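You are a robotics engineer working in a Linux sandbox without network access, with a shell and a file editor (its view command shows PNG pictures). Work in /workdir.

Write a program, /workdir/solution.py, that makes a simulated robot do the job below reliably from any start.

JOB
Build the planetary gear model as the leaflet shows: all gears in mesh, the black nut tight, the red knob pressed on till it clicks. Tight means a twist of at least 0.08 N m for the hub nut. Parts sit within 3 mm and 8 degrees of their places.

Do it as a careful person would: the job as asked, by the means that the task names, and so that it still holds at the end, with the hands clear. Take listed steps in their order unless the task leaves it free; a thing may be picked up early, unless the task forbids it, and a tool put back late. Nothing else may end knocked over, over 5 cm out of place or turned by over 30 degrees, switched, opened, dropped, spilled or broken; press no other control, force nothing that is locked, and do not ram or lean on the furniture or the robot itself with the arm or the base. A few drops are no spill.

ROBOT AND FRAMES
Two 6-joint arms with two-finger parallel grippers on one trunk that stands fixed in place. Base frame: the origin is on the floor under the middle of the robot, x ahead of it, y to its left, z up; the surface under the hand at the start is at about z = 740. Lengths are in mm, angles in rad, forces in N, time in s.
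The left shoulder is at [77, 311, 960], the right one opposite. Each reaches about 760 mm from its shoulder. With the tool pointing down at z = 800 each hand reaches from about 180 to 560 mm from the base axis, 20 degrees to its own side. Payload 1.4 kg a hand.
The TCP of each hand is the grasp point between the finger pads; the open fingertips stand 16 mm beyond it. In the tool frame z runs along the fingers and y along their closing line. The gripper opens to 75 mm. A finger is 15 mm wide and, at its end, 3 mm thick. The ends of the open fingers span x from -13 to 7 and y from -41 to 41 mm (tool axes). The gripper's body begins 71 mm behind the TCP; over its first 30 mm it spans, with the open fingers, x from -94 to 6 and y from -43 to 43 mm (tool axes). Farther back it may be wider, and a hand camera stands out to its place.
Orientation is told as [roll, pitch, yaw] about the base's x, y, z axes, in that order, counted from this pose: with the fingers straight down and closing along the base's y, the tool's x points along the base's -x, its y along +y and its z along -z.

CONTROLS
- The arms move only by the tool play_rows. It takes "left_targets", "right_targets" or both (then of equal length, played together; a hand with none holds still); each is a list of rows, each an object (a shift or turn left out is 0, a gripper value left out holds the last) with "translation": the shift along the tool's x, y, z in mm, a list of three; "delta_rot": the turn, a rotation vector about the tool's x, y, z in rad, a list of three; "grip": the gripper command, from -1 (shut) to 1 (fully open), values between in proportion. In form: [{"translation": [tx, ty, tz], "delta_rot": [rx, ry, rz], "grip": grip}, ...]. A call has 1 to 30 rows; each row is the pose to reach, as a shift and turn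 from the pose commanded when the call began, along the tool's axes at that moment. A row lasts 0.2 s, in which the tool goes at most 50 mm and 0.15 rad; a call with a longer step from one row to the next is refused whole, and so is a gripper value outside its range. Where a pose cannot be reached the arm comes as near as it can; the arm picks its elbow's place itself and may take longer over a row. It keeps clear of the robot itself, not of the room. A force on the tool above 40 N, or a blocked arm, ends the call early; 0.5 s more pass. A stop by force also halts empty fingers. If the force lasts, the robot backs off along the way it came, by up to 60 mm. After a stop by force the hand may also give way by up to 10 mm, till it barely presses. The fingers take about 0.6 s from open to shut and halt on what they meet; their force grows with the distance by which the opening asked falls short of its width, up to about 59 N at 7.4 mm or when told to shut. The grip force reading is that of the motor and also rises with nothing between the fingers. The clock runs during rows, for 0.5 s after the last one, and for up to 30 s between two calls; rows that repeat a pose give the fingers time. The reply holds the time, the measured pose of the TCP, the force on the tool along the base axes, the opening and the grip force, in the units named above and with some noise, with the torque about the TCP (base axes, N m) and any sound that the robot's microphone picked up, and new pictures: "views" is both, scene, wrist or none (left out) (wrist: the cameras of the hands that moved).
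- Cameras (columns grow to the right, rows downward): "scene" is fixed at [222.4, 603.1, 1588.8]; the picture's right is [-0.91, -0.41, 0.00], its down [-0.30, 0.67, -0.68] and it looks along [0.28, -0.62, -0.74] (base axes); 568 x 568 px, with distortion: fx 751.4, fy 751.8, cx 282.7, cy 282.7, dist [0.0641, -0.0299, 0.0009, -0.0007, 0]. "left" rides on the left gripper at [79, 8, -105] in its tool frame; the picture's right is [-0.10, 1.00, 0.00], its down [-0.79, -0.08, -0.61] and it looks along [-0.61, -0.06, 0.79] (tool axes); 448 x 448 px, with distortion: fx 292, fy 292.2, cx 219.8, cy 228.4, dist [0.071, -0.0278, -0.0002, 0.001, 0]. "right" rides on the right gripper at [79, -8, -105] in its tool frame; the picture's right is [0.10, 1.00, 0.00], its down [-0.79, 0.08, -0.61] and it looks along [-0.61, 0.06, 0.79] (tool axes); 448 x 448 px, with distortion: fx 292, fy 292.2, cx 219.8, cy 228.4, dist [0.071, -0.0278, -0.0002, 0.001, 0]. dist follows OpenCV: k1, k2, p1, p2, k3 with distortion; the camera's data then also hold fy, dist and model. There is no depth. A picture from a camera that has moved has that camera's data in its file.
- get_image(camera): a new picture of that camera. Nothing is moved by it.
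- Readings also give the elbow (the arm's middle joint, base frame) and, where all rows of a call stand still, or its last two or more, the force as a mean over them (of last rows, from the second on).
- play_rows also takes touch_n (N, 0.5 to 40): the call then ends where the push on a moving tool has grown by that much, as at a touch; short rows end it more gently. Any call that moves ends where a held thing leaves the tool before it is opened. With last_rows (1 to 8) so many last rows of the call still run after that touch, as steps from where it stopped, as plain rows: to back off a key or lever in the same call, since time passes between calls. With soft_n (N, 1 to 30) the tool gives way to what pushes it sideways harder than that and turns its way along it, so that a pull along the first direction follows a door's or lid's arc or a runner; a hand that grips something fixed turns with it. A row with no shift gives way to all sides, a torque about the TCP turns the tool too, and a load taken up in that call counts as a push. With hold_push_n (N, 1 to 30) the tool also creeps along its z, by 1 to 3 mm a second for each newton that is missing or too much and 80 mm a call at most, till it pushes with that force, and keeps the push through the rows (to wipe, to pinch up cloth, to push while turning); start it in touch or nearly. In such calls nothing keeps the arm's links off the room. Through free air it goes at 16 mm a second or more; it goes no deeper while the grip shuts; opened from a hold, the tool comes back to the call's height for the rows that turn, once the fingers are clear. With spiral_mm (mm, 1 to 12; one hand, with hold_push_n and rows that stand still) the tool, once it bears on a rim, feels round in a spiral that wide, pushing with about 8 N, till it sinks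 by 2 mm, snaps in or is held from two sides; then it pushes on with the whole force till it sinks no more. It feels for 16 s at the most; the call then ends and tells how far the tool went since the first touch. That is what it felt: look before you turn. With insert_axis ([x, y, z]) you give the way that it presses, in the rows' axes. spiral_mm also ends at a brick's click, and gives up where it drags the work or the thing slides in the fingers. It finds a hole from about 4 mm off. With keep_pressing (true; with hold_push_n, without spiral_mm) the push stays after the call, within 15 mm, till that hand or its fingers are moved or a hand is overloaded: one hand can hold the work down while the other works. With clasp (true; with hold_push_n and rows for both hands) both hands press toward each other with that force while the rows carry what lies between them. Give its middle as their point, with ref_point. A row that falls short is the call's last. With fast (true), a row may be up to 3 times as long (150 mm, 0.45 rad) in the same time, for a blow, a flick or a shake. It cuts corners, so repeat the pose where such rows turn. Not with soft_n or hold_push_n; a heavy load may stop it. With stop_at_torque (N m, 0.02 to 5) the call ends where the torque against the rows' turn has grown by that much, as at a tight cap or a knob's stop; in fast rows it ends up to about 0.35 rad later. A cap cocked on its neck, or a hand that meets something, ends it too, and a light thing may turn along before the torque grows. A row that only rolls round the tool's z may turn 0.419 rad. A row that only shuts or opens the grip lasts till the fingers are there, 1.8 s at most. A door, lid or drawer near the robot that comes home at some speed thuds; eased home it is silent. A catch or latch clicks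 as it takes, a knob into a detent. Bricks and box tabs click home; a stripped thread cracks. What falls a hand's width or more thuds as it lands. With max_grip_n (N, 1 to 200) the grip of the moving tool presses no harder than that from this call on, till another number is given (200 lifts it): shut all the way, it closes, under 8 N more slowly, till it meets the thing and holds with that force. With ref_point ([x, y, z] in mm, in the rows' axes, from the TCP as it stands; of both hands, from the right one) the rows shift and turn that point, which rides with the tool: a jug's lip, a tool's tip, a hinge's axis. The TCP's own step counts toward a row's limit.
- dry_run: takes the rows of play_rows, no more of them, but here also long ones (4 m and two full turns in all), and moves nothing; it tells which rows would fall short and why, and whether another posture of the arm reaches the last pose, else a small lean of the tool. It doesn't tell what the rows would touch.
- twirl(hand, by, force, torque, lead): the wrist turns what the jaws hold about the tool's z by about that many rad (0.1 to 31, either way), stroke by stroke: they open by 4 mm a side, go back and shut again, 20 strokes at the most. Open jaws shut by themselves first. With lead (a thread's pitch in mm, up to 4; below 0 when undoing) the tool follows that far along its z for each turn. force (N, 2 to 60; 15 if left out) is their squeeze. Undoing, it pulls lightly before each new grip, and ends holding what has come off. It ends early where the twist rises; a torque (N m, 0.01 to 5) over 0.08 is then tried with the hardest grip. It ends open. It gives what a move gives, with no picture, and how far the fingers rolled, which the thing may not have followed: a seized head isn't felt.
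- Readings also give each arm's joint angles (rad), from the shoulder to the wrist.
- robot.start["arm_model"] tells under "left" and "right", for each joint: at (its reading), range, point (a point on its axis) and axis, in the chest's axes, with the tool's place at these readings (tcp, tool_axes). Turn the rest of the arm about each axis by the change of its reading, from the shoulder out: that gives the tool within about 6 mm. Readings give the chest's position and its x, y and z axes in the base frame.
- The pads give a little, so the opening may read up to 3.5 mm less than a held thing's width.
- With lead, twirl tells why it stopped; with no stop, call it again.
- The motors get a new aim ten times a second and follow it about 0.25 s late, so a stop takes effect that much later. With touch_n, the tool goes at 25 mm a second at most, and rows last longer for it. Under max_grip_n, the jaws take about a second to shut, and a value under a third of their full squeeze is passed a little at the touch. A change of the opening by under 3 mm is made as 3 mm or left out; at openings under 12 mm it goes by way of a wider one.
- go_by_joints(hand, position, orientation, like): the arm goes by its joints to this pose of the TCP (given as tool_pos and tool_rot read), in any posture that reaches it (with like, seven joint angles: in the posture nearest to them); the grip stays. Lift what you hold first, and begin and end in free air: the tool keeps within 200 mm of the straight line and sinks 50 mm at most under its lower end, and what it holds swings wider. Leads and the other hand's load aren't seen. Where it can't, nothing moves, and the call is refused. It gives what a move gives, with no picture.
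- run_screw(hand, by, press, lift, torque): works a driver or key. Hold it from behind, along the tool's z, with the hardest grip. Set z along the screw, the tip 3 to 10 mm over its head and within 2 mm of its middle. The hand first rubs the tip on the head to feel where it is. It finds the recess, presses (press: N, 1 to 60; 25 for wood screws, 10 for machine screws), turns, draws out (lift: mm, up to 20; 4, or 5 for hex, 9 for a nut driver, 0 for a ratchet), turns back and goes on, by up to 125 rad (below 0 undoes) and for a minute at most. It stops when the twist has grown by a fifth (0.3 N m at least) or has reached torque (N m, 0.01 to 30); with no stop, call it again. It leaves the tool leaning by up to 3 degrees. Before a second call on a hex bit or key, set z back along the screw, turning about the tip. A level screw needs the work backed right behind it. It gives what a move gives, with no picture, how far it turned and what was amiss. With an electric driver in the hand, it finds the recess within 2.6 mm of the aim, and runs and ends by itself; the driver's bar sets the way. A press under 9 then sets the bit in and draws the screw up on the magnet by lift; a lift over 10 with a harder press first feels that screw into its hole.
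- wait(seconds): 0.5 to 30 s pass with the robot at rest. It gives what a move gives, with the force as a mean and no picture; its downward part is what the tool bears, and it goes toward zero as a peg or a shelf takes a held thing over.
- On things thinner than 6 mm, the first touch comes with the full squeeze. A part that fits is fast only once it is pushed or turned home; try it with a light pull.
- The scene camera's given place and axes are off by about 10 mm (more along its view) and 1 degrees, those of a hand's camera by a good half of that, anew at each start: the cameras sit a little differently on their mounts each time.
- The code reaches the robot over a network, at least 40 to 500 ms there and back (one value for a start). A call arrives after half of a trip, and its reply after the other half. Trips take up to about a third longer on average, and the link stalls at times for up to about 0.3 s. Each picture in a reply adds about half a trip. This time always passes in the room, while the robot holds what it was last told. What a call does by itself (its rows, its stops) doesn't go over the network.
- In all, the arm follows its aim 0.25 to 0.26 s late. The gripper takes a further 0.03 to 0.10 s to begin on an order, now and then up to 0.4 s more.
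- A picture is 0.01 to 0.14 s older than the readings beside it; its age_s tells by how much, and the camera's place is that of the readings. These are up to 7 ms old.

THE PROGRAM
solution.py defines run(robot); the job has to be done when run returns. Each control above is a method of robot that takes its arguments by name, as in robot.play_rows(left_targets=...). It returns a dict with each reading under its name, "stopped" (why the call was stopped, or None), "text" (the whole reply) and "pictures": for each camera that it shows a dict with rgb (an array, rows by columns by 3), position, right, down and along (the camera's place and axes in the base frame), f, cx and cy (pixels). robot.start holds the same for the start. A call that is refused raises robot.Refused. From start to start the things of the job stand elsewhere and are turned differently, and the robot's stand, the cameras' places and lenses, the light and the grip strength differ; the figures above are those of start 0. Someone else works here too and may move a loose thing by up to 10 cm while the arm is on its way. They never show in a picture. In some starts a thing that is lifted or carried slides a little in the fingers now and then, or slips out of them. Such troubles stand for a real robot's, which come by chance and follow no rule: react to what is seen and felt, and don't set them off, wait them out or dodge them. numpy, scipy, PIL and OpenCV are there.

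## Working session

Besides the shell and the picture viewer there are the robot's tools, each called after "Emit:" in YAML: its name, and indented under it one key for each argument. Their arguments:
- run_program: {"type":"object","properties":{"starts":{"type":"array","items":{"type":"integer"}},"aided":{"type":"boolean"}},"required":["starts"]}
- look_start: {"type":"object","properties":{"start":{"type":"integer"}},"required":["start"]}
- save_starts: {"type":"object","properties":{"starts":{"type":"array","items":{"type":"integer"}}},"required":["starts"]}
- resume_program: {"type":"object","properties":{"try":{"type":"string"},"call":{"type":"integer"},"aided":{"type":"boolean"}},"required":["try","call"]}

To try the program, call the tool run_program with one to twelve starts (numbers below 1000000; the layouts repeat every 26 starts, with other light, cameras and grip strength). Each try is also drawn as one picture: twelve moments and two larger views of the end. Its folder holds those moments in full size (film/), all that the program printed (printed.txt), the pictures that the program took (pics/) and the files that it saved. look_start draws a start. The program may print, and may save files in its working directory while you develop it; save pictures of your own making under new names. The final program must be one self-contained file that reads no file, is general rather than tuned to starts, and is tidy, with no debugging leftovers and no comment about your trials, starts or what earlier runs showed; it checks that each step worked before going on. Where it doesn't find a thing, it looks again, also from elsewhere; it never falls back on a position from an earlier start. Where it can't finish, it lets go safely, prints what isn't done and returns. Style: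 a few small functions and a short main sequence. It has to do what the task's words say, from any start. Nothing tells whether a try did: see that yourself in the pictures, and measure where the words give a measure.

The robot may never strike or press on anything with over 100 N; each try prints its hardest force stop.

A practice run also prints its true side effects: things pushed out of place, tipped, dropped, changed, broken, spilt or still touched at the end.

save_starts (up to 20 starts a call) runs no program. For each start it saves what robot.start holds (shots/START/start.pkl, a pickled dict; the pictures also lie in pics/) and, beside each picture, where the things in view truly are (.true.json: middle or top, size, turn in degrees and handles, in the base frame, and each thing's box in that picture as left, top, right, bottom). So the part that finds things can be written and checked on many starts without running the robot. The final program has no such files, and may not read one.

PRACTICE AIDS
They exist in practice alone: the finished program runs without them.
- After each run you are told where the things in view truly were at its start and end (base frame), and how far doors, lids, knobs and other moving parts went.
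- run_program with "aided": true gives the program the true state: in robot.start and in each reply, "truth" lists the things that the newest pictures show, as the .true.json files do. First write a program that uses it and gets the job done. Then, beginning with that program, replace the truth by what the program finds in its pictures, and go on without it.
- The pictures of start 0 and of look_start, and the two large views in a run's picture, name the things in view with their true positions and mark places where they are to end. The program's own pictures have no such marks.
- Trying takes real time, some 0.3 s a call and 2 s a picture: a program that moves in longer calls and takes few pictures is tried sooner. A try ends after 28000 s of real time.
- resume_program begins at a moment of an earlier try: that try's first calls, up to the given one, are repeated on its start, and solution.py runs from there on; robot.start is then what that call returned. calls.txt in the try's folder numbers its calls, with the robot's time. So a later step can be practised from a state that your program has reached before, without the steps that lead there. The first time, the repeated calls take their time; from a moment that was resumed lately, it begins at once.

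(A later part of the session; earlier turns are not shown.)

```bash
cd /workdir; cat src/j_build.py src/x_dev.py src/y_main.py; cat dev/build.sh dev/ed.py
```

```text
# ---------------------------------------------------------------- building in

# A step of the leaflet: the part; what it goes on, and its seat in that thing's frame; the height over the seat at
# which it meets that thing; the hardest push (N) that it may get; and the twist (rad) that helps it in.
Step = namedtuple("Step", "kind host seat entry push twist")
STEPS = [*[Step(BEARING, BASE, flat(*pin, PLATE + 0.4), 26, 32, 0.05) for pin in PINS],
         *[Step(PLANET, BASE, flat(*pin, PLATE + 1.3), 18, 30, 0.1) for pin in PINS],
         Step(SUN, BASE, flat(z=PLATE + 0.5), 48, 12, 0.25),
         Step(RING, BASE, flat(z=PLATE + 0.5), 15, 5, 0.1),
         Step(KEEPER, BASE, flat(z=PLATE + 16.7), 13, 20, 0.03),
         Step(CRANK, SUN, flat(z=27.1), 11, 20, 0.15),
         Step(NUT, BASE, flat(z=PLATE + 44), 5, 6, 0),
         Step(KNOB, CRANK, flat(52, 0, 10), 10, 32, 0)]
NUT_HOME = PLATE + 37  # the height of the tight nut; its step's seat is where the thread begins


def stir(arm, goal, radius, twist, push):
    """Pushes the load toward its goal while circling and turning it to and fro, then eases off."""
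    axis, phases = pose((goal @ arm.hold)[:3, 3]), np.linspace(0, 4 * np.pi, 26)
    swell, height = np.sin(phases / 4), max(gap(goal, arm.tool)[2], 0)
    frames = [axis @ flat(radius * size * np.cos(phase), radius * size * np.sin(phase), max(height - 2 * phase, 0), twist * np.sin(phase / 2))
              @ inv(axis) @ goal for phase, size in zip(phases, swell)]
    arm.follow(frames, push * np.minimum(2 * swell, 1))


class Fitting:
    """One step of the leaflet, and how far it has got."""

    def __init__(self, bench, step):
        self.bench, self.step, self.seat, self.arm, self.part = bench, step, step.seat, None, None

    @property
    def host(self):
        return self.bench.all(self.step.host)[0]

    @property
    def clicked(self):
        return any(arm.clicks for arm in self.bench.arms)

    def sight(self, view, turns=1):
        """Finds the base in the view, and how the host is turned on it."""
        self.bench.sight_base(view)
        if self.host is not self.bench.base:
            self.bench.settle(view, self.host, turns=turns)

    def note_seat(self):
        self.part.seat = inv(self.bench.base.frame) @ self.host.frame @ self.seat

    def line_up(self):
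        """From a fresh picture: the tool's frame that brings the load to its seat, and how far the load is off it."""
        view = self.arm.look()
        check_hold(self.arm, view)
        self.sight(view)
        seat = self.host.frame @ self.seat
        return seat @ inv(self.arm.hold), gap(seat, self.arm.tool @ self.arm.hold)

    def put_on(self):
        """Lines the load up over its seat, and lowers it onto its host."""
        arm, entry, goal = self.arm, self.step.entry, self.host.frame @ self.seat @ inv(self.arm.hold)
        for _ in range(4):
            self.bench.go(arm, raised(goal, entry + 32))
            goal, miss = self.line_up()
            if length(miss[:2]) < 12 and not self.bench.base.lost:
                arm.land(raised(goal, entry + 9), within=2.5)
                goal, miss = self.line_up()
                if length(miss[:2]) < 6 and not self.bench.base.lost:
                    return arm.sink(raised(goal, entry), depth=min(entry, 12))
        raise Mishap("the base isn't where it was")

    def press_home(self):
        """Works the load down, harder each time, till it goes no farther; tells how far it then stands over its seat."""
        step, height = self.step, np.inf
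        for share in 0.1, 0.25, 0.45, 0.7, 1, 1, None:
            goal, miss = self.line_up()
            last, height = height, miss[2]
            log("   press", share, miss * [1, 1, 1, 57, 57, 57], truly(Part(step.kind, self.arm.tool @ self.arm.hold)))  # dev
            if length(miss[:2]) > 9:
                return np.inf
            if not share or height < 3 and (self.clicked if step.kind is KNOB else last - height < 0.8):
                return height
            with suppress(Mishap):
                stir(self.arm, goal, 4 if height > step.entry - 3 else 1.5, step.twist, share * step.push)

    def centre_ring(self):
        """Moves the seated ring to the middle of the play that its teeth leave it."""
        for _ in range(3):
            goal, miss = self.line_up()
            log("   centre", miss * [1, 1, 1, 57, 57, 57], truly(Part(RING, self.arm.tool @ self.arm.hold)))  # dev
            if length(miss[:2]) < 1.3:
                return
            self.arm.sink(goal, 5)

    def insert(self):
        """Puts the load on and presses it home; lifts it off for a new try unless it has begun to sit tight."""
        for _ in range(3):
            self.put_on()
            self.note_seat()
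            height = self.press_home()
            if height < 3 or self.step.kind in (BEARING, KNOB) and height < self.step.entry - 4:
                return
            self.part.seat = None
            self.arm.rise(self.step.entry + 15 - min(height, self.step.entry), pace=6)
        raise Mishap(f"the {self.step.kind.name} doesn't go on")

    def seats(self):
        """All frames in which the part is in its place; a host that can turn is first looked at anew."""
        if self.host is not self.bench.base:
            for view in self.bench.views_of(self.host.centre, 190, 1):
                self.sight(view, 18 if self.host.kind is CRANK else 6)
        return self.step.seat @ np.array([flat(yaw=yaw) for yaw in circle({KEEPER: 3, CRANK: 6}.get(self.step.kind, 24))])

    def bring(self):
        """Takes a part of the step's kind and puts it in; or only brings it nearer to that. Tells whether it is in."""
        bench = self.bench
        part = min((part for part in bench.all(self.step.kind) if part.seat is None),
                   key=lambda part: length(part.centre - bench.base.centre) + 1000 * part.lost)
        if part.lost:
            bench.seek(part)
        seats, host = self.seats(), self.host.frame
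        move = take(bench, part, host @ seats)
        if not move or not move.final:
            return move and put_down(bench, move.arm, move.goal)
        self.arm, self.part, self.seat = move.arm, part, inv(host) @ move.goal
        for arm in bench.arms:
            arm.clicks = 0
        self.insert()
        if part.kind is RING:
            self.centre_ring()
        if part.kind is NUT:
            turn_nut(bench, self.arm, [])
        let_go(self.arm)
        return True

    def views(self):
        """Pictures of the part on its seat: from where the hand is, then from other sides."""
        yield self.arm.look()
        yield from self.bench.views_of(self.part.centre, 170 + self.part.kind.radius, 2)

    def check(self):
        """Tells whether the part sits home. Presses it again if it stands proud; gives it up if it isn't there."""
        bench, part, lowest = self.bench, self.part, np.inf
        for view in self.views():
            self.sight(view)
            self.note_seat()
            lowest = min(lowest, bench.settle(view, part, (0, 6, 12), part.kind.twins))
            if lowest < 3 and (self.clicked or part.kind is not KNOB):
                return True
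        if lowest == np.inf:
            part.frame, part.seat, part.lost = flat(*part.frame[:2, 3], TABLE), None, True
            raise Mishap(f"the {part.kind.name} isn't on its seat")
        part.frame = raised(bench.base.frame @ part.seat, lowest)
        self.arm, grip = best_move(bench, part, part.frame[None], 0, True)[:2]
        self.arm.open(grip.width + PLAY)
        bench.go(self.arm, raised(part.frame @ grip.frame, 20))
        grasp(self.arm, part, grip)
        self.press_home()
        let_go(self.arm)
        return False

    def attempt(self):
        if self.bench.base.lost:
            self.bench.seek(self.bench.base)
        if self.part and self.part.seat is not None:
            return self.check()
        if not builders(self.bench) and self.step.kind is not KNOB:
            return shift_base(self.bench)
        return self.bring() and self.check()


# ---------------------------------------------------------------- tightening the nut

def stroke(arm, frame, grip):
    """Tool frames along the longest clockwise turn that the arm can give a part in this frame."""
    tools = frame @ np.array([flat(yaw=yaw) for yaw in circle(56)]) @ grip
    rolls = joints_of(arm.foot, tools)[0][:, 5]
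    order = (-rolls).argsort()
    runs = ndimage.label(((strain(arm, tools) < np.inf) & (np.abs(rolls) < 1.88))[order])[0]
    return tools[order][runs == np.bincount(runs, minlength=2)[1:].argmax() + 1]


def ahead_of(arm, tools):
    """The frames of a path from the one nearest to the tool on."""
    return tools[np.argmin([length(gap(arm.tool, tool)[3:]) for tool in tools]):]


def turn_nut(bench, arm, twists):
    """Turns the held nut on to the stroke's end, the more slowly the nearer it is to home. Tells whether the twist
    rose well over those felt before, which hold the wrist's own friction."""
    frame = bench.base.frame @ arm.load.seat
    tools, rows = ahead_of(arm, stroke(arm, frame, inv(arm.hold))), 2 if arm.load.seat[2, 3] < NUT_HOME + 2 else 6
    for first in range(0, len(tools), rows):
        arm.follow(tools[first:first + rows], 2)
        twists.append(arm.reply[arm.side + "_torque"][2])
        if twists[-1] > np.percentile(twists, 40) + 0.24:
            log("   tight", np.round(twists[-12:], 2).tolist(), np.median(twists))  # dev
            return True
    log("   turned", np.round(twists[-6:], 2).tolist(), truly(arm.load))  # dev
    return False


def tighten(bench, twists):
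    """Turns the nut down the shaft, stroke by stroke. Tells whether it is tight on the crank."""
    nut, grip = bench.all(NUT)[0], GRIPS[NUT][0]
    arm = max(bench.arms, key=lambda arm: len(stroke(arm, nut.frame, grip.frame)) - 6 * arm.parked)
    arm.open(grip.width + PLAY)
    bench.go(arm, raised(stroke(arm, nut.frame, grip.frame)[0], 25))
    tight = False
    for _ in range(20):
        view = arm.look()
        if bench.sight_base(view) > 12:
            raise Mishap("the base has moved")
        height = bench.settle(view, nut, (0, -1))
        if height == np.inf:
            raise Mishap("the nut doesn't show on the shaft")
        nut.seat = raised(nut.seat, height)
        if tight:
            break
        nut.frame = stroke(arm, bench.base.frame @ nut.seat, grip.frame)[0] @ inv(grip.frame)
        grasp(arm, nut, grip, 10)
        tight = turn_nut(bench, arm, twists)
        arm.load = None
        arm.open(grip.width + PLAY)
        arm.follow(raised(ahead_of(arm, stroke(arm, nut.frame, grip.frame)[::-1]), 5))
    arm.rise(40)
    return tight and nut.seat[2, 3] < NUT_HOME + 2.5


import pickle, time, os, traceback  # dev
PICS, TRUTH, T0 = [], {'calls': 0}, time.time()  # dev
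np.set_printoptions(precision=1, suppress=True, linewidth=220, legacy='1.25')  # dev
def log(*things): print('%4d c%-4d' % (TRUTH.get('time', 0), TRUTH['calls']), *things, flush=True)  # dev
def remark(reply):  # dev
    TRUTH['time'] = reply['time']  # dev
    lines = [l for l in reply['text'].split('\n') if l and not l.startswith(('time', 'left_', 'right_', 'chest', 'left joints', 'right joints'))]  # dev
    if lines: log('   robot:', lines)  # dev
def keep(view):  # dev
    arm = view.arm; n = len(PICS); PICS.append(n)  # dev
    data = {k: getattr(view, k) for k in 'rgb focal centre dist pose tool joints opening'.split()}  # dev
    data.update(side=arm.side, offsets=arm.offsets.copy(), mount=arm.mount, time=TRUTH.get('time'), truth=TRUTH.get('truth'), load=arm.load and (arm.load.kind.name, arm.hold))  # dev
    data['parts'] = [(p.kind.name, p.frame) for p in TRUTH['bench'].parts] if 'bench' in TRUTH else []  # dev
    data['seats'] = [p.seat for p in TRUTH['bench'].parts]  # dev
    pickle.dump(data, open('v%03d.pkl' % n, 'wb')); view.number = n  # dev
class Spy:  # dev
    def __init__(self, robot): self.robot = robot; self.start = robot.start; self.Refused = robot.Refused; TRUTH['truth'] = robot.start.get('truth')  # dev
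    def __getattr__(self, name):  # dev
        thing = getattr(self.robot, name)  # dev
        def call(**kw):  # dev
            TRUTH['calls'] += 1; reply = thing(**kw)  # dev
            if name == 'get_image': TRUTH['truth'] = reply.get('truth')  # dev
            return reply  # dev
        return call  # dev
def truly(part):  # dev
    near = [t for t in TRUTH.get('truth') or [] if t['name'].replace('gear base', 'base').replace('ball bearing', 'ball').replace('crank knob', 'knob').count(part.kind.name.replace('bearing', 'ball'))]  # dev
    if not near: return ''  # dev
    t = min(near, key=lambda t: length(part.centre - t['centre']))  # dev
    return 'TRUE-me %s foot %s tilt %s yaw %s' % (t['centre'] - part.centre, t['foot_top_z'], t['tilt'], t['yaw'])  # dev
def checkpoint(bench, tag=''):  # dev
    P = bench.parts; ix = lambda p: p and P.index(p)  # dev
    pickle.dump(dict(parts=[(p.kind.name, p.frame, p.seat, p.lost) for p in P], table=bench.table, calls=TRUTH['calls'], arms=[dict({k: v for k, v in vars(a).items() if k not in ('robot', 'reply')}, load=ix(a.load)) for a in bench.arms]), open('c%04d.pkl' % TRUTH['calls'], 'wb'))  # dev
    log('checkpoint', tag)  # dev
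def restore(robot, path):  # dev
    d = pickle.load(open(path, 'rb')); b = Bench.__new__(Bench); TRUTH.update(bench=b, calls=d['calls'])  # dev
    K = {k.name: k for k in globals().values() if isinstance(k, Kind)}  # dev
    b.robot, b.table, b.sightings, b.parts, b.arms = robot, d['table'], [], [], []  # dev
    for k, f, s, l in d['parts']: p = Part(K[k], f); p.seat, p.lost = s, l; b.parts.append(p)  # dev
    for v in d['arms']: a = Arm.__new__(Arm); vars(a).update(v, robot=robot, load=v['load'] is not None and b.parts[v['load']] or None); b.arms.append(a)  # dev
    b.base = b.all(BASE)[0]; return b  # dev
# ---------------------------------------------------------------- the job

def persist(bench, name, action):
    """Repeats an action till it tells of success, putting things straight after each mishap."""
    trouble = "no attempt worked"
    for _ in range(12):
        checkpoint(bench, name)  # dev
        try:
            if action():
                return
        except Exception as mishap:
            trouble = mishap
            log("MISHAP", repr(mishap), '' if isinstance(mishap, Mishap) else traceback.format_exc())  # dev
            for _ in range(3):
                with suppress(Exception):
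                    recover(bench)
                    break
                log("RECOVERY FAILED")  # dev
    raise Mishap(trouble)


def run(robot):
    robot = Spy(robot)  # dev
    bench = Bench(robot)
    jobs = [(f"the {step.kind.name} put on", Fitting(bench, step).attempt) for step in STEPS]
    jobs.insert(-1, ("the nut tightened", partial(tighten, bench, [])))
    jobs.insert(0, ("the parts found", bench.survey))
    try:
        while jobs:
            persist(bench, *jobs[0])
            jobs.pop(0)
        print("The model is built.")
    except Mishap as trouble:
        print(f"Stopped: {trouble}. Not done:", ", ".join(name for name, _ in jobs))
    for arm in bench.arms:
        with suppress(Exception):
            bench.park(arm)
    checkpoint(bench, 'end')  # dev
#!/bin/bash
# usage: build.sh [extra last file]  (dev build keeps '# dev' lines)
cd /workdir/src; cat [a-y]_*.py $1 > ../solution.py; python -m py_compile ../solution.py && wc -l ../solution.py
def sub(path, old, new, count=1):
    path='/workdir/src/'+path; s=open(path).read()
    assert s.count(old)>=1, (path, old)
    open(path,'w').write(s.replace(old,new,count))
def between(path, a, b, new):
    path='/workdir/src/'+path; s=open(path).read()
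    i=s.index(a); j=s.index(b,i) if b else len(s)
    open(path,'w').write(s[:i]+new+s[j:])
```

```bash
cd /workdir/runs; for s in 5 8 10 13 17 22; do echo "== $s"; ls -la --time-style=full-iso 022_start$s/printed.txt 022_start$s/c0000.pkl; ls 022_start$s | grep -c '^v'; grep -n "MISHAP\|resync\|RECOVERY" 022_start$s/printed.txt | cut -c1-220 | head -30; done; ls 022_start5 | grep -v '^[cv][0-9]'
```

```text
== 5
-rw-r--r-- 1 agent agent  1599 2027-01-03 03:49:42.951090163 +0000 022_start5/c0000.pkl
-rw-r--r-- 1 agent agent 39469 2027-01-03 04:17:35.893177154 +0000 022_start5/printed.txt
142
2:   0 c2       resync False [ 0.  0.  0.  0. -0. -0.]
3:   4 c4       resync False [0. 0. 0. 0. 0. 0.]
329: 768 c365  MISHAP Mishap('stopped in row 4 (right hand): the held thing left the tool; the commanded pose is now the measured one') 
330: 771 c368     resync False [ 0.1 -0.1 -0.1 -0.  -0.  -0. ]
373: 848 c407  MISHAP Mishap('the keeper has moved') 
423:1015 c479  MISHAP Mishap("the keeper isn't where it was") 
492:1247 c572  MISHAP Mishap('the fingers missed the keeper') 
== 8
-rw-r--r-- 1 agent agent  1599 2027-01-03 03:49:37.280963148 +0000 022_start8/c0000.pkl
-rw-r--r-- 1 agent agent 30861 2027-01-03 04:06:02.053773482 +0000 022_start8/printed.txt
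122
2:   1 c2       resync False [-0.1  0.   0.  -0.   0.   0. ]
3:   4 c4       resync False [-0.1  0.   0.  -0.  -0.   0. ]
== 10
-rw-r--r-- 1 agent agent  1599 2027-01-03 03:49:42.360617711 +0000 022_start10/c0000.pkl
-rw-r--r-- 1 agent agent 29555 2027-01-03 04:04:40.713309512 +0000 022_start10/printed.txt
110
2:   0 c2       resync False [ 0.  0.  0.  0. -0. -0.]
3:   4 c4       resync False [ 0.  0.  0. -0.  0.  0.]
== 13
-rw-r--r-- 1 agent agent  1599 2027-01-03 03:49:42.592084707 +0000 022_start13/c0000.pkl
-rw-r--r-- 1 agent agent 58524 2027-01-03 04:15:33.238543525 +0000 022_start13/printed.txt
149
2:   1 c2       resync False [0.2 0.2 0.  0.  0.  0. ]
3:   5 c4       resync False [ 0.  0.  0. -0. -0.  0.]
84: 239 c117  MISHAP Mishap('the fingers missed the bearing') 
239: 466 c223  MISHAP Mishap('the planet has moved') 
431: 874 c411  MISHAP Mishap('the fingers missed the ring') 
465: 914 c431  MISHAP Mishap('the fingers missed the ring') 
499: 953 c451  MISHAP Mishap('the fingers missed the ring') 
533: 993 c471  MISHAP Mishap('the fingers missed the ring') 
567:1032 c491  MISHAP Mishap('the fingers missed the ring') 
601:1072 c511  MISHAP Mishap('the fingers missed the ring') 
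635:1111 c531  MISHAP Mishap('the fingers missed the ring') 
669:1151 c551  MISHAP Mishap('the fingers missed the ring') 
703:1190 c571  MISHAP Mishap('the fingers missed the ring') 
737:1230 c591  MISHAP Mishap('the fingers missed the ring') 
771:1269 c611  MISHAP Mishap('the fingers missed the ring') 
== 17
-rw-r--r-- 1 agent agent  1599 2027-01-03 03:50:04.926937802 +0000 022_start17/c0000.pkl
-rw-r--r-- 1 agent agent 29632 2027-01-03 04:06:22.485671436 +0000 022_start17/printed.txt
112
2:   0 c2       resync False [ 0.  0.  0. -0. -0. -0.]
3:   3 c4       resync False [ 0.  0.  0. -0. -0. -0.]
== 22
-rw-r--r-- 1 agent agent  1599 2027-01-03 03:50:10.596440227 +0000 022_start22/c0000.pkl
-rw-r--r-- 1 agent agent 40578 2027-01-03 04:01:55.193062213 +0000 022_start22/printed.txt
90
2:   0 c2       resync False [ 0.1  0.2  0.  -0.  -0.   0. ]
3:   4 c4       resync False [-0.1  0.1  0.   0.  -0.  -0. ]
210: 381 c191  MISHAP Mishap('the fingers missed the planet') 
226: 395 c201  MISHAP Mishap('the planet has moved') 
260: 430 c218  MISHAP Mishap('the fingers missed the planet') 
291: 466 c236  MISHAP Mishap('the fingers missed the planet') 
326: 506 c257  MISHAP Mishap('the fingers missed the planet') 
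359: 542 c276  MISHAP Mishap('the fingers missed the planet') 
392: 578 c295  MISHAP Mishap('the fingers missed the planet') 
425: 614 c314  MISHAP Mishap('the fingers missed the planet') 
458: 649 c333  MISHAP Mishap('the fingers missed the planet') 
491: 685 c352  MISHAP Mishap('the fingers missed the planet') 
524: 721 c371  MISHAP Mishap('the fingers missed the planet') 
calls.txt
film.png
printed.txt
solution.py
```

```bash
cd /workdir/runs; sed -n 385,435p 022_start13/printed.txt | cut -c1-330; echo; sed -n 160,215p 022_start22/printed.txt | cut -c1-330
```

```text
 790 c371     press 0.7 [ 0.8 -0.2  1.4  0.2 -0.1  0.2] TRUE-me [ 6.5  0.9 -0.9] foot [755.0, 793.0] tilt 0 yaw -29.0
 794 c374    base 113 [ 0.  -0.8 -0.3 -0.  -0.   0. ] 0.59
 794 c374    settle 113 sun [ 0.4 -0.2  0.6  0.8  0.2  0.2] 0.47 TRUE-me [ 6.8  1.9 -1.8] foot [754.0, 791.0] tilt 0 yaw -29.0
 794 c374  checkpoint the ring put on
 794 c374  plan ring right [270.  20. 740.] cost 0.69 tilt 0.00 rolls [0.2, 0.1]
 805 c380    notice ring ['0.70'] ['0.59']
 805 c380    noticed 114 ring [ 426.1 -336.7  749.6] [-3.6  0.7  2.1] TRUE-me [ 5.9  3.7 -2.6] foot [740.0, 755.0] tilt 0 yaw -161.0
 805 c380  plan ring right [270.  20. 740.] cost 0.46 tilt 0.01 rolls [0.1, 0.1]
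 809 c383    notice ring ['0.57'] ['0.58']
 809 c383    noticed 115 ring [ 425.3 -336.9  749. ] [-0.8 -0.2 -0.6] TRUE-me [ 6.7  3.9 -2. ] foot [740.0, 755.0] tilt 0 yaw -161.0
 814 c384     land [ 0.3  0.4 -0.1] [ 0.1  0.1 -0. ] [-0.7 -3.   4.4 -3.7 -0.8  0.8] [ 0.3  1.2 -1.8  1.5  0.3 -0.3]
 817 c385     sink [ 0.9 -0.2  0.8] [-0.1 -0.1  0.2]
 818 c386     shut 12.5 13.4
 828 c391    hold 116 [-0.8 -0.3  0.6  0.2  0.5 -1.1] 0.54
 832 c392     put [-1.3  2.5 -2.8  0.  -0.   0. ]
 833 c393     robot: ['stops so far: 1, the hardest at 40 N', 'stopped in row 1 (right hand): the force on the tool passed its limit at 40 N (the readings are from after the stop); the commanded pose is now the measured one']
 835 c394     robot: ['stops so far: 1, the hardest at 40 N']
 835 c394  checkpoint the ring put on
 835 c394  plan ring left final cost 0.36 tilt 0.00 rolls [-0.0, -0.1]
 836 c395     robot: ['stops so far: 1, the hardest at 40 N']
 838 c396     robot: ['stops so far: 1, the hardest at 40 N']
 842 c397     robot: ['stops so far: 1, the hardest at 40 N']
 846 c398     robot: ['stops so far: 1, the hardest at 40 N']
 848 c399     robot: ['stops so far: 1, the hardest at 40 N']
 848 c400    notice ring ['0.65'] ['0.56']
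 848 c400    noticed 117 ring [272.2  16.8 751. ] [ 1.  -0.7  3.5] TRUE-me [ 3.8  1.2 -4. ] foot [740.0, 755.0] tilt 0 yaw -100.0
 848 c400  plan ring left final cost 0.06 tilt 0.02 rolls [-0.0, -0.1]
 850 c401     robot: ['stops so far: 1, the hardest at 40 N']
 851 c402     robot: ['stops so far: 1, the hardest at 40 N']
 851 c403    notice ring ['0.48'] ['0.57']
 851 c403    noticed 118 ring [272.7  18.6 750.4] [ 0.5  1.9 -0.5] TRUE-me [ 3.3 -0.6 -3.4] foot [740.0, 755.0] tilt 0 yaw -100.0
 855 c404     robot: ['stops so far: 1, the hardest at 40 N']
 855 c404     land [-10.8  -5.6   3.3] [-0.5  0.7 -0.7] [ 24.2  17.4 -15.9  -4.8  14.6 -11.8] [ 2.9 -3.4 -4.8 -1.9  1.6  4.3]
 858 c405     robot: ['stops so far: 1, the hardest at 40 N']
 858 c405     land [-9.4 -7.2  4.6] [-0.9  0.3 -0.6] [ 24.5  21.8 -15.8   0.4  14.7 -14.1] [ 2.9 -3.4 -4.8 -1.9  1.6  4.3]
 862 c406     robot: ['stops so far: 1, the hardest at 40 N']
 862 c406     land [-11.2  -5.4   2.1] [-0.4  0.6 -0.7] [ 25.3  15.9 -19.4  -0.   12.5 -13.9] [ 2.9 -3.4 -4.8 -1.9  1.6  4.3]
 865 c407     robot: ['stops so far: 1, the hardest at 40 N']
 865 c407     sink [-11.   -4.7 -11.3] [-0.5  0.7 -0.5]
 868 c408     robot: ['stops so far: 1, the hardest at 40 N']
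 868 c408     sink [-10.9  -4.7 -11.2] [-0.3  0.5 -0.5]
 871 c409     robot: ['stops so far: 1, the hardest at 40 N']
 871 c409     sink [-11.   -4.9 -11.1] [-0.2  0.4 -0.5]
 872 c410     robot: ['stops so far: 1, the hardest at 40 N']
 872 c410     shut 0.0 13.4
 874 c411     robot: ['stops so far: 1, the hardest at 40 N']
 874 c411  MISHAP Mishap('the fingers missed the ring') 
 876 c412     robot: ['stops so far: 1, the hardest at 40 N']
 878 c413     robot: ['stops so far: 1, the hardest at 40 N']
 878 c413  checkpoint the ring put on
 879 c414     robot: ['stops so far: 1, the hardest at 40 N']

 316 c161    noticed 58 ring [ 636.  -104.4  748. ] [-2.8  3.8  0.5] TRUE-me [-3.  -5.6 -1. ] foot [740.0, 755.0] tilt 0 yaw -164.0
 316 c161    notice planet ['0.81'] ['0.52']
 316 c161    noticed 58 planet [602.8  38.5 747.9] [-3.6 -0.5 -0.1] TRUE-me [-2.8 -3.5  0.1] foot [740.0, 755.0] tilt 0 yaw -167.0
 316 c161  plan planet left [410. 360. 740.] cost 2.95 tilt 0.60 rolls [0.2, -0.4]
 320 c164    notice planet ['0.85'] ['0.55']
 320 c164    noticed 59 planet [669.2  24.7 748.1] [-0.7 -0.7  0.2] TRUE-me [-1.2 -3.7 -0.1] foot [740.0, 755.0] tilt 0 yaw -107.0
 320 c164    notice ring ['0.40'] ['0.53']
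 320 c164    noticed 59 ring [ 635.3 -105.   748.1] [-0.8 -0.6  0.1] TRUE-me [-2.3 -5.  -1.1] foot [740.0, 755.0] tilt 0 yaw -164.0
 320 c164    notice crank ['0.63'] ['0.62']
 320 c164    noticed 59 crank [544.1  42.4 749.1] [-3.7 -0.4 -0.9] TRUE-me [-3.1 -2.4  0.9] foot [740.0, 760.0] tilt 0 yaw 90.0
 320 c164    notice planet ['0.79'] ['0.52']
 320 c164    noticed 59 planet [602.4  37.7 748. ] [-0.4 -0.7  0.1] TRUE-me [-2.4 -2.7  0. ] foot [740.0, 755.0] tilt 0 yaw -167.0
 324 c165     land [ 0.9  0.4 -0.2] [0.  0.1 0.1] [-1.3 -5.3 10.5 -7.1  0.1 -0.1] [  3.2   4.5 -10.7   3.6   0.4   2.2]
 327 c166     sink [ 0.2  0.4 -1.9] [ 0.1 -0.1 -0.1]
 329 c167     shut 38.8 39.7
 338 c172    hold 60 [-0.1 -0.1  0.5  0.  -0.1  0.1] 0.37
 342 c173     put [-4.7 -0.7  0.2  0.   0.  -0. ]
 343 c174     robot: ['stops so far: 1, the hardest at 40 N', 'stopped in row 1 (left hand): the force on the tool passed its limit at 40 N (the readings are from after the stop); the commanded pose is now the measured one']
 345 c175     robot: ['stops so far: 1, the hardest at 40 N']
 345 c175  checkpoint the planet put on
 345 c175  plan planet left [370. 460. 740.] cost 4.63 tilt 0.82 rolls [-0.3, 0.9]
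 347 c176     robot: ['stops so far: 1, the hardest at 40 N']
 349 c177     robot: ['stops so far: 1, the hardest at 40 N']
 354 c178     robot: ['stops so far: 1, the hardest at 40 N']
 355 c179     robot: ['stops so far: 1, the hardest at 40 N']
 355 c180    notice ring ['0.51'] ['0.56']
 355 c180    noticed 61 ring [ 636.9 -104.2  747.5] [ 1.7  0.7 -0.6] TRUE-me [-3.9 -5.8 -0.5] foot [740.0, 755.0] tilt 0 yaw -164.0
 355 c180    notice planet ['0.67'] ['0.54']
 355 c180    noticed 61 planet [670.5  25.5 747.5] [ 1.3  0.9 -0.6] TRUE-me [-2.5 -4.5  0.5] foot [740.0, 755.0] tilt 0 yaw -107.0
 355 c180  plan planet left [370. 460. 740.] cost 4.65 tilt 0.82 rolls [-0.3, 0.9]
 357 c181     robot: ['stops so far: 1, the hardest at 40 N']
 359 c182     robot: ['stops so far: 1, the hardest at 40 N']
 359 c183    notice ring [] []
 359 c183    notice planet ['0.79', '0.38', '0.28'] ['0.52', '0.52']
 359 c183    noticed 62 planet [670.6  25.1 747.3] [ 0.2 -0.4 -0.1] TRUE-me [-2.6 -4.1  0.7] foot [740.0, 755.0] tilt 0 yaw -107.0
 362 c184     robot: ['stops so far: 1, the hardest at 40 N']
 362 c184     land [ -5.4   0.6 -16.1] [-1.1  2.1  0.5] [ -4.1 -12.5 -31.4  25.5  18.5 -27.1] [  3.2   4.5 -10.7   3.6   0.4   2.2]
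 366 c185     robot: ['stops so far: 1, the hardest at 40 N']
 366 c185     land [ -5.7   0.9 -18.3] [-1.2  2.1  0.6] [ -4.6 -11.7 -41.7  35.1  18.6 -28.8] [  3.2   4.5 -10.7   3.6   0.4   2.2]
 369 c186     robot: ['stops so far: 1, the hardest at 40 N']
 369 c186     land [ -5.8  -0.2 -18.1] [-1.3  2.1  0.5] [ -3.2 -12.  -41.5  37.   19.7 -29. ] [  3.2   4.5 -10.7   3.6   0.4   2.2]
 372 c187     robot: ['stops so far: 1, the hardest at 40 N']
 372 c187     sink [ -5.1  -0.8 -15.2] [-1.4  1.7  0.4]
 375 c188     robot: ['stops so far: 1, the hardest at 40 N']
 375 c188     sink [ -4.1  -1.  -12.2] [-1.4  1.3  0.5]
 379 c189     robot: ['stops so far: 1, the hardest at 40 N']
 379 c189     sink [ -7.2  -0.1 -19.3] [-1.2  2.2  0.4]
 380 c190     robot: ['stops so far: 1, the hardest at 40 N']
 380 c190     shut 0.0 39.7
 381 c191     robot: ['stops so far: 1, the hardest at 40 N']
 381 c191  MISHAP Mishap('the fingers missed the planet') 
 382 c192     robot: ['stops so far: 1, the hardest at 40 N']
 385 c193     robot: ['stops so far: 1, the hardest at 40 N']
 385 c193  checkpoint the planet put on
 385 c193  plan planet left [370. 460. 740.] cost 3.21 tilt 0.60 rolls [-0.0, 0.3]
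 386 c194     robot: ['stops so far: 1, the hardest at 40 N']
```

```bash
cd /workdir/runs; sed -n 315,500p 022_start5/printed.txt | grep -v "stops so far" | cut -c1-250
```

```text
 748 c356    notice nut ['0.87'] ['0.66']
 748 c356    noticed 101 nut [ 427.  -382.3  747. ] [-2.8  1.9 -0.5] TRUE-me [13.  -3.7  0. ] foot [740.0, 755.0] tilt 0 yaw -98.0
 748 c356    notice ring ['0.70'] ['0.58']
 748 c356    noticed 101 ring [ 371.5 -502.3  749.6] [ 0.9 -1.2  2.1] TRUE-me [12.5 -3.7 -2.6] foot [740.0, 755.0] tilt 0 yaw -30.0
 748 c356  plan ring right final cost 0.08 tilt 0.00 rolls [-0.0, 0.2]
 752 c359    notice nut ['0.92'] ['0.63']
 752 c359    noticed 102 nut [ 427.6 -382.8  747.4] [ 0.6 -0.5  0.4] TRUE-me [12.4 -3.2 -0.4] foot [740.0, 755.0] tilt 0 yaw -98.0
 752 c359    notice ring ['0.54'] ['0.57']
 752 c359    noticed 102 ring [ 372.3 -502.7  749.1] [ 0.8 -0.5 -0.5] TRUE-me [11.7 -3.3 -2.1] foot [740.0, 755.0] tilt 0 yaw -30.0
 756 c360     land [-1.7  0.9 -0.5] [ 0.1  0.2 -0.1] [ 0.   2.4 -7.3  1.6 -0.5  1.2] [ 1.7 -1.  -5.2  2.  -0.4  3.7]
 759 c361     sink [ 1.8 -2.1  2. ] [-0.2 -0.5 -0.1]
 763 c362     sink [ 0.8 -0.4 -0.2] [-0.1 -0.2  0. ]
 764 c363     shut 12.5 13.4
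 768 c365     robot: ['stopped in row 4 (right hand): the held thing left the tool; the commanded pose is now the measured one']
 768 c365  MISHAP Mishap('stopped in row 4 (right hand): the held thing left the tool; the commanded pose is now the measured one') 
 771 c368     resync False [ 0.1 -0.1 -0.1 -0.  -0.  -0. ]
 774 c369  checkpoint the ring put on
 777 c372    notice ring ['0.76'] ['0.56']
 777 c372    noticed 103 ring [ 367.8 -498.7  750.1] [-0.6  2.2  2.6] TRUE-me [12.2 -3.3 -3.1] foot [740.0, 755.0] tilt 0 yaw -30.0
 777 c372  plan ring right final cost 0.09 tilt 0.00 rolls [-0.0, 0.2]
 781 c375    notice nut ['0.91'] ['0.66']
 781 c375    noticed 104 nut [ 428.2 -382.1  747.2] [ 0.5  0.7 -0.2] TRUE-me [11.8 -3.9 -0.2] foot [740.0, 755.0] tilt 0 yaw -98.0
 781 c375    notice ring ['0.71'] ['0.58']
 781 c375    noticed 104 ring [ 369.2 -498.5  749.9] [ 1.4  0.2 -0.2] TRUE-me [10.8 -3.5 -2.9] foot [740.0, 755.0] tilt 0 yaw -30.0
 781 c375  plan ring right final cost 0.08 tilt 0.00 rolls [-0.0, 0.2]
 785 c378    notice nut ['0.93'] ['0.66']
 785 c378    noticed 105 nut [ 427.5 -381.9  747.1] [-0.6  0.2 -0.1] TRUE-me [12.5 -4.1 -0.1] foot [740.0, 755.0] tilt 0 yaw -98.0
 785 c378    notice ring ['0.55'] ['0.57']
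 785 c378    noticed 105 ring [ 368.7 -498.3  749.1] [-0.4  0.2 -0.9] TRUE-me [11.3 -3.7 -2.1] foot [740.0, 755.0] tilt 0 yaw -30.0
 789 c379     land [-0.1  0.   0.7] [-0.1 -0.1 -0.1] [-0.   3.2 -2.1  0.3  0.8  2.3] [ 1.7 -2.3 -4.3  1.8 -0.7  2.8]
 792 c380     sink [-1.1  0.3 -1.3] [ 0.3  0.2 -0. ]
 793 c381     shut 12.5 13.4
 802 c386    hold 106 [ 0.5  0.3  0.4  0.1 -0.  -0.2] 0.54
 802 c386    base 106 [ 2.1 -0.1 -0.7  0.  -0.  -0.2] 0.48
 806 c387     land [ 0.4 -0.7  0.7] [-0.3 -0.2  0.1] [-1.3  2.7 -0.5 -0.3  6.7 -1.2] [ 2.2 -3.4 -4.1  2.  -3.4  3.3]
 806 c388    hold 107 [ 0.   0.  -0.  -0.   0.  -0.1] 0.55
 806 c388    base 107 [-0.7  0.6  0.3 -0.   0.   0.2] 0.48
 810 c390    hold 108 [ 0.   0.  -0.   0.   0.  -0.1] 0.53
 810 c390    base 108 [-0.5  0.   1.6 -0.  -0.   0. ] 0.43
 810 c390     press 0.1 [ 0.1 -0.3  0.7 -0.3  0.2  0.2] TRUE-me [13.4 -1.9 -1.9] foot [754.0, 771.0] tilt 1 yaw 25.0
 817 c392    hold 109 [-0.   0.  -0.1 -0.  -0.1 -0.2] 0.53
 817 c392    base 109 [-0.2 -0.3 -0.1 -0.   0.   0.1] 0.44
 817 c392     press 0.25 [-0.4  0.8 -0.7  0.2 -0.1 -0.4] TRUE-me [13.1 -1.6 -1.5] foot [754.0, 769.0] tilt 0 yaw 24.0
 824 c394    hold 110 [ 0.   0.  -0.   0.  -0.2 -0.2] 0.52
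 824 c394    base 110 [ 0.2  0.1  0.2  0.  -0.  -0.1] 0.45
 824 c394     press 0.45 [-0.7 -0.3 -0.3  0.  -0.4 -0.1] TRUE-me [13.3 -1.6 -2.1] foot [754.0, 770.0] tilt 0 yaw 25.0
 824 c395    hold 111 [-0.  0. -0. -0. -0. -0.] 0.54
 824 c395    base 111 [-0.  0. -0.  0.  0. -0.] 0.45
 824 c395     centre [-0.7 -0.3 -0.3  0.  -0.4 -0.1] TRUE-me [13.3 -1.6 -2. ] foot [754.0, 770.0] tilt 0 yaw 25.0
 830 c398    base 112 [-0.1  0.3 -1.  -0.   0.   0.3] 0.46
 830 c398    settle 112 ring [-1.  -0.3  0.4  0.2  0.1 -0.2] 0.59 TRUE-me [13.6 -1.9 -2.8] foot [754.0, 769.0] tilt 0 yaw 25.0
 830 c398  checkpoint the keeper put on
 830 c398  plan keeper left [350. -80. 740.] cost 2.01 tilt 0.25 rolls [0.2, 0.1]
 844 c404    notice keeper ['0.61'] ['0.64']
 844 c404    noticed 113 keeper [622.6 147.3 743.9] [19.6  4.4 -0.6] TRUE-me [-10.6 -14.3   0.1] foot [740.0, 749.0] tilt 0 yaw 105.0
 844 c404  plan keeper left [350. -80. 740.] cost 2.43 tilt 0.45 rolls [0.2, 0.1]
 848 c407    notice keeper ['0.36'] ['0.63']
 848 c407    noticed 114 keeper [609.9 145.3 740.8] [-12.7  -2.   -3.1] TRUE-me [  2.1 -12.3   3.2] foot [740.0, 749.0] tilt 0 yaw 105.0
 848 c407  MISHAP Mishap('the keeper has moved') 
 852 c409  checkpoint the keeper put on
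 852 c409  drag keeper left cost 1.42 tilt 0.60
 859 c412    notice keeper ['0.67'] ['0.66']
 859 c412    noticed 115 keeper [605.3 141.4 740.1] [-4.6 -3.9 -0.8] TRUE-me [ 6.7 -8.4  3.9] foot [740.0, 749.0] tilt 0 yaw 105.0
 859 c412  drag keeper left cost 1.42 tilt 0.60
 862 c415    notice keeper ['0.58'] ['0.64']
 862 c415    noticed 116 keeper [603.8 141.6 736.9] [-1.5  0.2 -3.1] TRUE-me [ 8.2 -8.6  7.1] foot [740.0, 749.0] tilt 0 yaw 105.0
 862 c415  drag keeper left cost 4.42 tilt 0.60
 868 c418     drag from [13.   8.3  1.6  0.  -0.   0. ]
 873 c419     drag to [16.4  4.6  2.4 -0.  -0.   0. ]
 875 c420  checkpoint the keeper put on
 875 c420  drag keeper left cost 4.42 tilt 0.60
 878 c423    notice keeper ['0.70'] ['0.65']
 878 c423    noticed 117 keeper [566.7 159.8 741.2] [ 4.2 -3.1  4.3] TRUE-me [  7.3 -10.8   2.8] foot [740.0, 749.0] tilt 0 yaw 105.0
 878 c423  drag keeper right cost 1.63 tilt 0.70
 894 c429    notice keeper ['0.52'] ['0.63']
 894 c429    noticed 118 keeper [571.9 156.  746. ] [ 5.2 -3.8  4.8] TRUE-me [ 2.1 -7.  -2. ] foot [740.0, 749.0] tilt 0 yaw 105.0
 894 c429  drag keeper right cost 1.66 tilt 0.70
 900 c432     drag from [ 4.1  2.   8.9  0.  -0.  -0. ]
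 905 c433     drag to [ 0.2  4.1 -0.3  0.  -0.   0. ]
 907 c434  checkpoint the keeper put on
 907 c434  plan keeper left [310. -60. 740.] cost 0.79 tilt 0.00 rolls [0.6, -0.1]
 920 c440    notice keeper ['0.47'] ['0.60']
 920 c440    noticed 119 keeper [536.2 128.3 741.9] [ 8.9  8.1 -4.1] TRUE-me [ -5.2 -12.3   2.1] foot [740.0, 749.0] tilt 0 yaw 106.0
 920 c440  drag keeper right cost 2.23 tilt 0.60
 934 c445    notice keeper ['0.73'] ['0.61']
 934 c445    noticed 120 keeper [532.8 119.7 746.9] [-3.4 -8.6  4.9] TRUE-me [-1.8 -3.7 -2.9] foot [740.0, 749.0] tilt 0 yaw 106.0
 934 c445  drag keeper left cost 2.22 tilt 0.60
 950 c450    notice keeper ['0.58'] ['0.67']
 950 c450    noticed 121 keeper [522.4 124.4 738.8] [-10.4   4.7  -8. ] TRUE-me [ 8.6 -8.4  5.2] foot [740.0, 749.0] tilt 0 yaw 106.0
 950 c450  drag keeper right cost 4.43 tilt 0.60
 970 c456     drag from [ 2.8  1.   7.7  0.  -0.  -0. ]
 975 c457     drag to [ 3.9  1.3 -1.7  0.  -0.  -0. ]
 976 c458  checkpoint the keeper put on
 976 c458  drag keeper right cost 4.82 tilt 0.60
 979 c461    notice keeper ['0.50'] ['0.59']
 979 c461    noticed 122 keeper [526.2  96.4 746.6] [44.1 11.3  7.7] TRUE-me [ 1.8 -4.4 -2.6] foot [740.0, 749.0] tilt 0 yaw 89.0
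 979 c461  drag keeper right cost 2.22 tilt 0.60
 983 c464    notice keeper ['0.58'] ['0.60']
 983 c464    noticed 123 keeper [525.9  95.6 746.3] [-0.3 -0.8 -0.3] TRUE-me [ 2.1 -3.6 -2.3] foot [740.0, 749.0] tilt 0 yaw 89.0
 983 c464  drag keeper right cost 2.22 tilt 0.60
 989 c467     drag from [ 1.  -0.1  4.1 -0.  -0.  -0. ]
 994 c468     drag to [-8.8  5.6 -8.9  0.   0.   0. ]
 996 c469  checkpoint the keeper put on
 996 c469  plan keeper right final cost 3.17 tilt 0.25 rolls [-0.7, -0.2]
1002 c473    notice keeper ['0.52'] ['0.56']
1002 c473    noticed 124 keeper [529.2  79.6 746.2] [16.1 38.3 -0.1] TRUE-me [-1.2 -2.6 -2.2] foot [740.0, 749.0] tilt 0 yaw 83.0
1002 c473  plan keeper left [270. -20. 740.] cost 1.03 tilt 0.00 rolls [0.7, -0.8]
1015 c479    notice keeper [] []
1015 c479  MISHAP Mishap("the keeper isn't where it was") 
1019 c481  checkpoint the keeper put on
1023 c484    notice keeper ['0.72'] ['0.64']
1023 c484    noticed 126 keeper [533.   80.8 742.5] [ 3.7  1.2 -3.7] TRUE-me [-5.  -3.8  1.5] foot [740.0, 749.0] tilt 0 yaw 83.0
1023 c484  plan keeper left [270. -20. 740.] cost 0.97 tilt 0.01 rolls [0.6, -0.8]
1028 c487    notice keeper ['0.57'] ['0.60']
1028 c487    noticed 127 keeper [541.3  85.4 741.1] [ 8.3  4.6 -1.4] TRUE-me [-13.3  -8.4   2.9] foot [740.0, 749.0] tilt 0 yaw 83.0
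1028 c487  drag keeper right cost 1.82 tilt 0.60
1040 c492    notice keeper ['0.68'] ['0.60']
1040 c492    noticed 128 keeper [527.5  78.5 746. ] [-13.8  -6.8   4.9] TRUE-me [ 0.5 -1.5 -2. ] foot [740.0, 749.0] tilt 0 yaw 83.0
1040 c492  drag keeper left cost 1.82 tilt 0.60
1055 c497    notice keeper ['0.57'] ['0.66']
1055 c497    noticed 129 keeper [521.   80.5 738.9] [-6.4  1.9 -7.1] TRUE-me [ 7.  -3.5  5.1] foot [740.0, 749.0] tilt 0 yaw 83.0
1055 c497  drag keeper right cost 4.42 tilt 0.60
1075 c503     drag from [ 3.   1.6  7.1  0.  -0.  -0. ]
1080 c504     drag to [ 4.5  2.9 -0.9  0.  -0.  -0. ]
1082 c505  checkpoint the keeper put on
1082 c505  drag keeper right cost 4.42 tilt 0.60
1085 c508    notice keeper ['0.53'] ['0.59']
1085 c508    noticed 130 keeper [525.8  69.3 746.7] [46.5 24.2  7.8] TRUE-me [ 2.2 -0.3 -2.7] foot [740.0, 749.0] tilt 0 yaw 76.0
1085 c508  drag keeper left cost 1.82 tilt 0.60
1098 c513    notice keeper ['0.57'] ['0.68']
1098 c513    noticed 131 keeper [520.3  70.8 739.3] [-5.4  1.5 -7.4] TRUE-me [ 7.7 -1.8  4.7] foot [740.0, 749.0] tilt 0 yaw 76.0
1098 c513  drag keeper right cost 4.42 tilt 0.60
1118 c519     drag from [ 3.1  1.6  7.   0.  -0.  -0. ]
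1123 c520     drag to [ 1.   2.7 -2.1  0.  -0.  -0. ]
1125 c521  checkpoint the keeper put on
1125 c521  drag keeper right cost 4.42 tilt 0.60
1128 c524    notice crank [] []
1128 c524    notice keeper ['0.52'] ['0.59']
1128 c524    noticed 132 keeper [524.2  63.5 747. ] [49.6 27.6  7.7] TRUE-me [ 2.8  0.5 -3. ] foot [740.0, 749.0] tilt 0 yaw 69.0
1128 c524  drag keeper right cost 1.82 tilt 0.60
1132 c527    notice keeper ['0.61'] ['0.58']
1132 c527    noticed 133 keeper [524.6  62.9 746.1] [ 0.4 -0.5 -0.9] TRUE-me [ 2.4  1.1 -2.1] foot [740.0, 749.0] tilt 0 yaw 69.0
1132 c527  drag keeper left cost 2.22 tilt 0.60
1151 c533     drag from [ 9.8  9.4 -6.   0.  -0.   0. ]
1156 c534     drag to [  2.7  -1.5 -13.4  -0.    0.   -0. ]
1158 c535  checkpoint the keeper put on
1158 c535  plan keeper left [330. -80. 740.] cost 0.61 tilt 0.00 rolls [-0.3, 0.1]
1165 c539    notice keeper ['0.25'] ['0.66']
1165 c539    noticed 134 keeper [526.9  69.7 739.1] [ 17.3 -49.   -7. ] TRUE-me [ 0.1 -3.7  4.9] foot [740.0, 749.0] tilt 0 yaw 70.0
1165 c539  drag keeper left cost 4.42 tilt 0.60
1174 c544    notice keeper ['0.55'] ['0.70']
1174 c544    noticed 135 keeper [520.3  65.8 741.7] [-6.6 -3.9  2.6] TRUE-me [6.7 0.2 2.3] foot [740.0, 749.0] tilt 0 yaw 70.0
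1174 c544  drag keeper right cost 2.22 tilt 0.60
1190 c550    notice keeper ['0.55'] ['0.58']
1190 c550    noticed 136 keeper [524.8  64.6 745.9] [ 4.5 -1.2  4.2] TRUE-me [ 2.2  1.4 -1.9] foot [740.0, 749.0] tilt 0 yaw 70.0
1190 c550  drag keeper right cost 2.22 tilt 0.60
1196 c553     drag from [ 0.8  0.2  3.7 -0.  -0.   0. ]
1201 c554     drag to [-8.6  4.3 -8.4  0.   0.   0. ]
1203 c555  checkpoint the keeper put on
1203 c555  plan keeper right final cost 1.57 tilt 0.01 rolls [-1.8, 0.7]
1208 c558    notice crank ['0.61'] ['0.71']
1208 c558    noticed 137 crank [ 526.2 -120.4  750.9] [-1.6  3.5  0.9] TRUE-me [ 8.8 -5.6 -0.9] foot [740.0, 760.0] tilt 0 yaw 179.0
1208 c558    notice keeper ['0.67'] ['0.64']
1208 c558    noticed 137 keeper [525.3  29.2 745. ] [15.4 20.  -0.9] TRUE-me [-0.3  0.8 -1. ] foot [740.0, 749.0] tilt 0 yaw 60.0
1208 c558  plan keeper left [310. -60. 740.] cost 1.79 tilt 0.27 rolls [0.0, -0.1]
1223 c564    notice crank ['0.45'] ['0.67']
1223 c564    noticed 138 crank [ 518.1 -116.   744.1] [-8.   4.4 -6.7] TRUE-me [ 16.9 -10.    5.9] foot [740.0, 760.0] tilt 0 yaw 179.0
1223 c564    notice keeper ['0.40'] ['0.61']
1223 c564    noticed 138 keeper [518.2  29.9 738.3] [-7.1  0.7 -6.7] TRUE-me [6.8 0.1 5.7] foot [740.0, 749.0] tilt 0 yaw 60.0
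1227 c565     land [-9.5 -9.5  7.8] [-0.7 -0.2 -0.9] [ 23.   38.5 -42.9  13.3   6.9  -9.9] [ 1.2  0.5 -2.1 -1.5 -0.4  2.6]
1230 c566     land [-7.7 -9.7  9. ] [-0.8 -0.5 -0.8] [ 22.3  38.8 -38.3  13.4   5.2  -9.3] [ 1.2  0.5 -2.1 -1.5 -0.4  2.6]
1234 c567     land [-5.7 -9.8  9.7] [-0.9 -0.9 -0.7] [ 21.2  39.4 -37.   18.5   3.3  -9.2] [ 1.2  0.5 -2.1 -1.5 -0.4  2.6]
1237 c568     sink [ -7.7  -8.8 -10. ] [ 0.  -0.7 -0.5]
1240 c569     sink [-8.5 -8.4 -9.9] [ 0.2 -0.5 -0.7]
1243 c570     sink [ -9.   -8.2 -10.1] [-0.1 -0.2 -0.7]
1245 c571     shut 0.0 19
1247 c572     robot: ["left hand out of reach, approached as far as the arm can: row 1 (row 1: the arm can't take that pose from this posture; short by 0.0 mm and 0.052 rad)"]
1247 c572  MISHAP Mishap('the fingers missed the keeper') 
1250 c574  checkpoint the keeper put on
1254 c577    notice keeper ['0.70'] ['0.64']
1254 c577    noticed 139 keeper [532.9  29.9 742.1] [14.7  0.1  3.8] TRUE-me [0.1 1.1 1.9] foot [740.0, 749.0] tilt 0 yaw 61.0
1254 c577  drag keeper right cost 1.42 tilt 0.60
1265 c581    notice crank [] []
1265 c581    notice keeper ['0.71'] ['0.58']
1265 c581    noticed 140 keeper [530.2  28.5 746. ] [-2.7 -1.4  3.8] TRUE-me [ 2.8  2.5 -2. ] foot [740.0, 749.0] tilt 0 yaw 61.0
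1265 c581  drag keeper right cost 1.42 tilt 0.60
```

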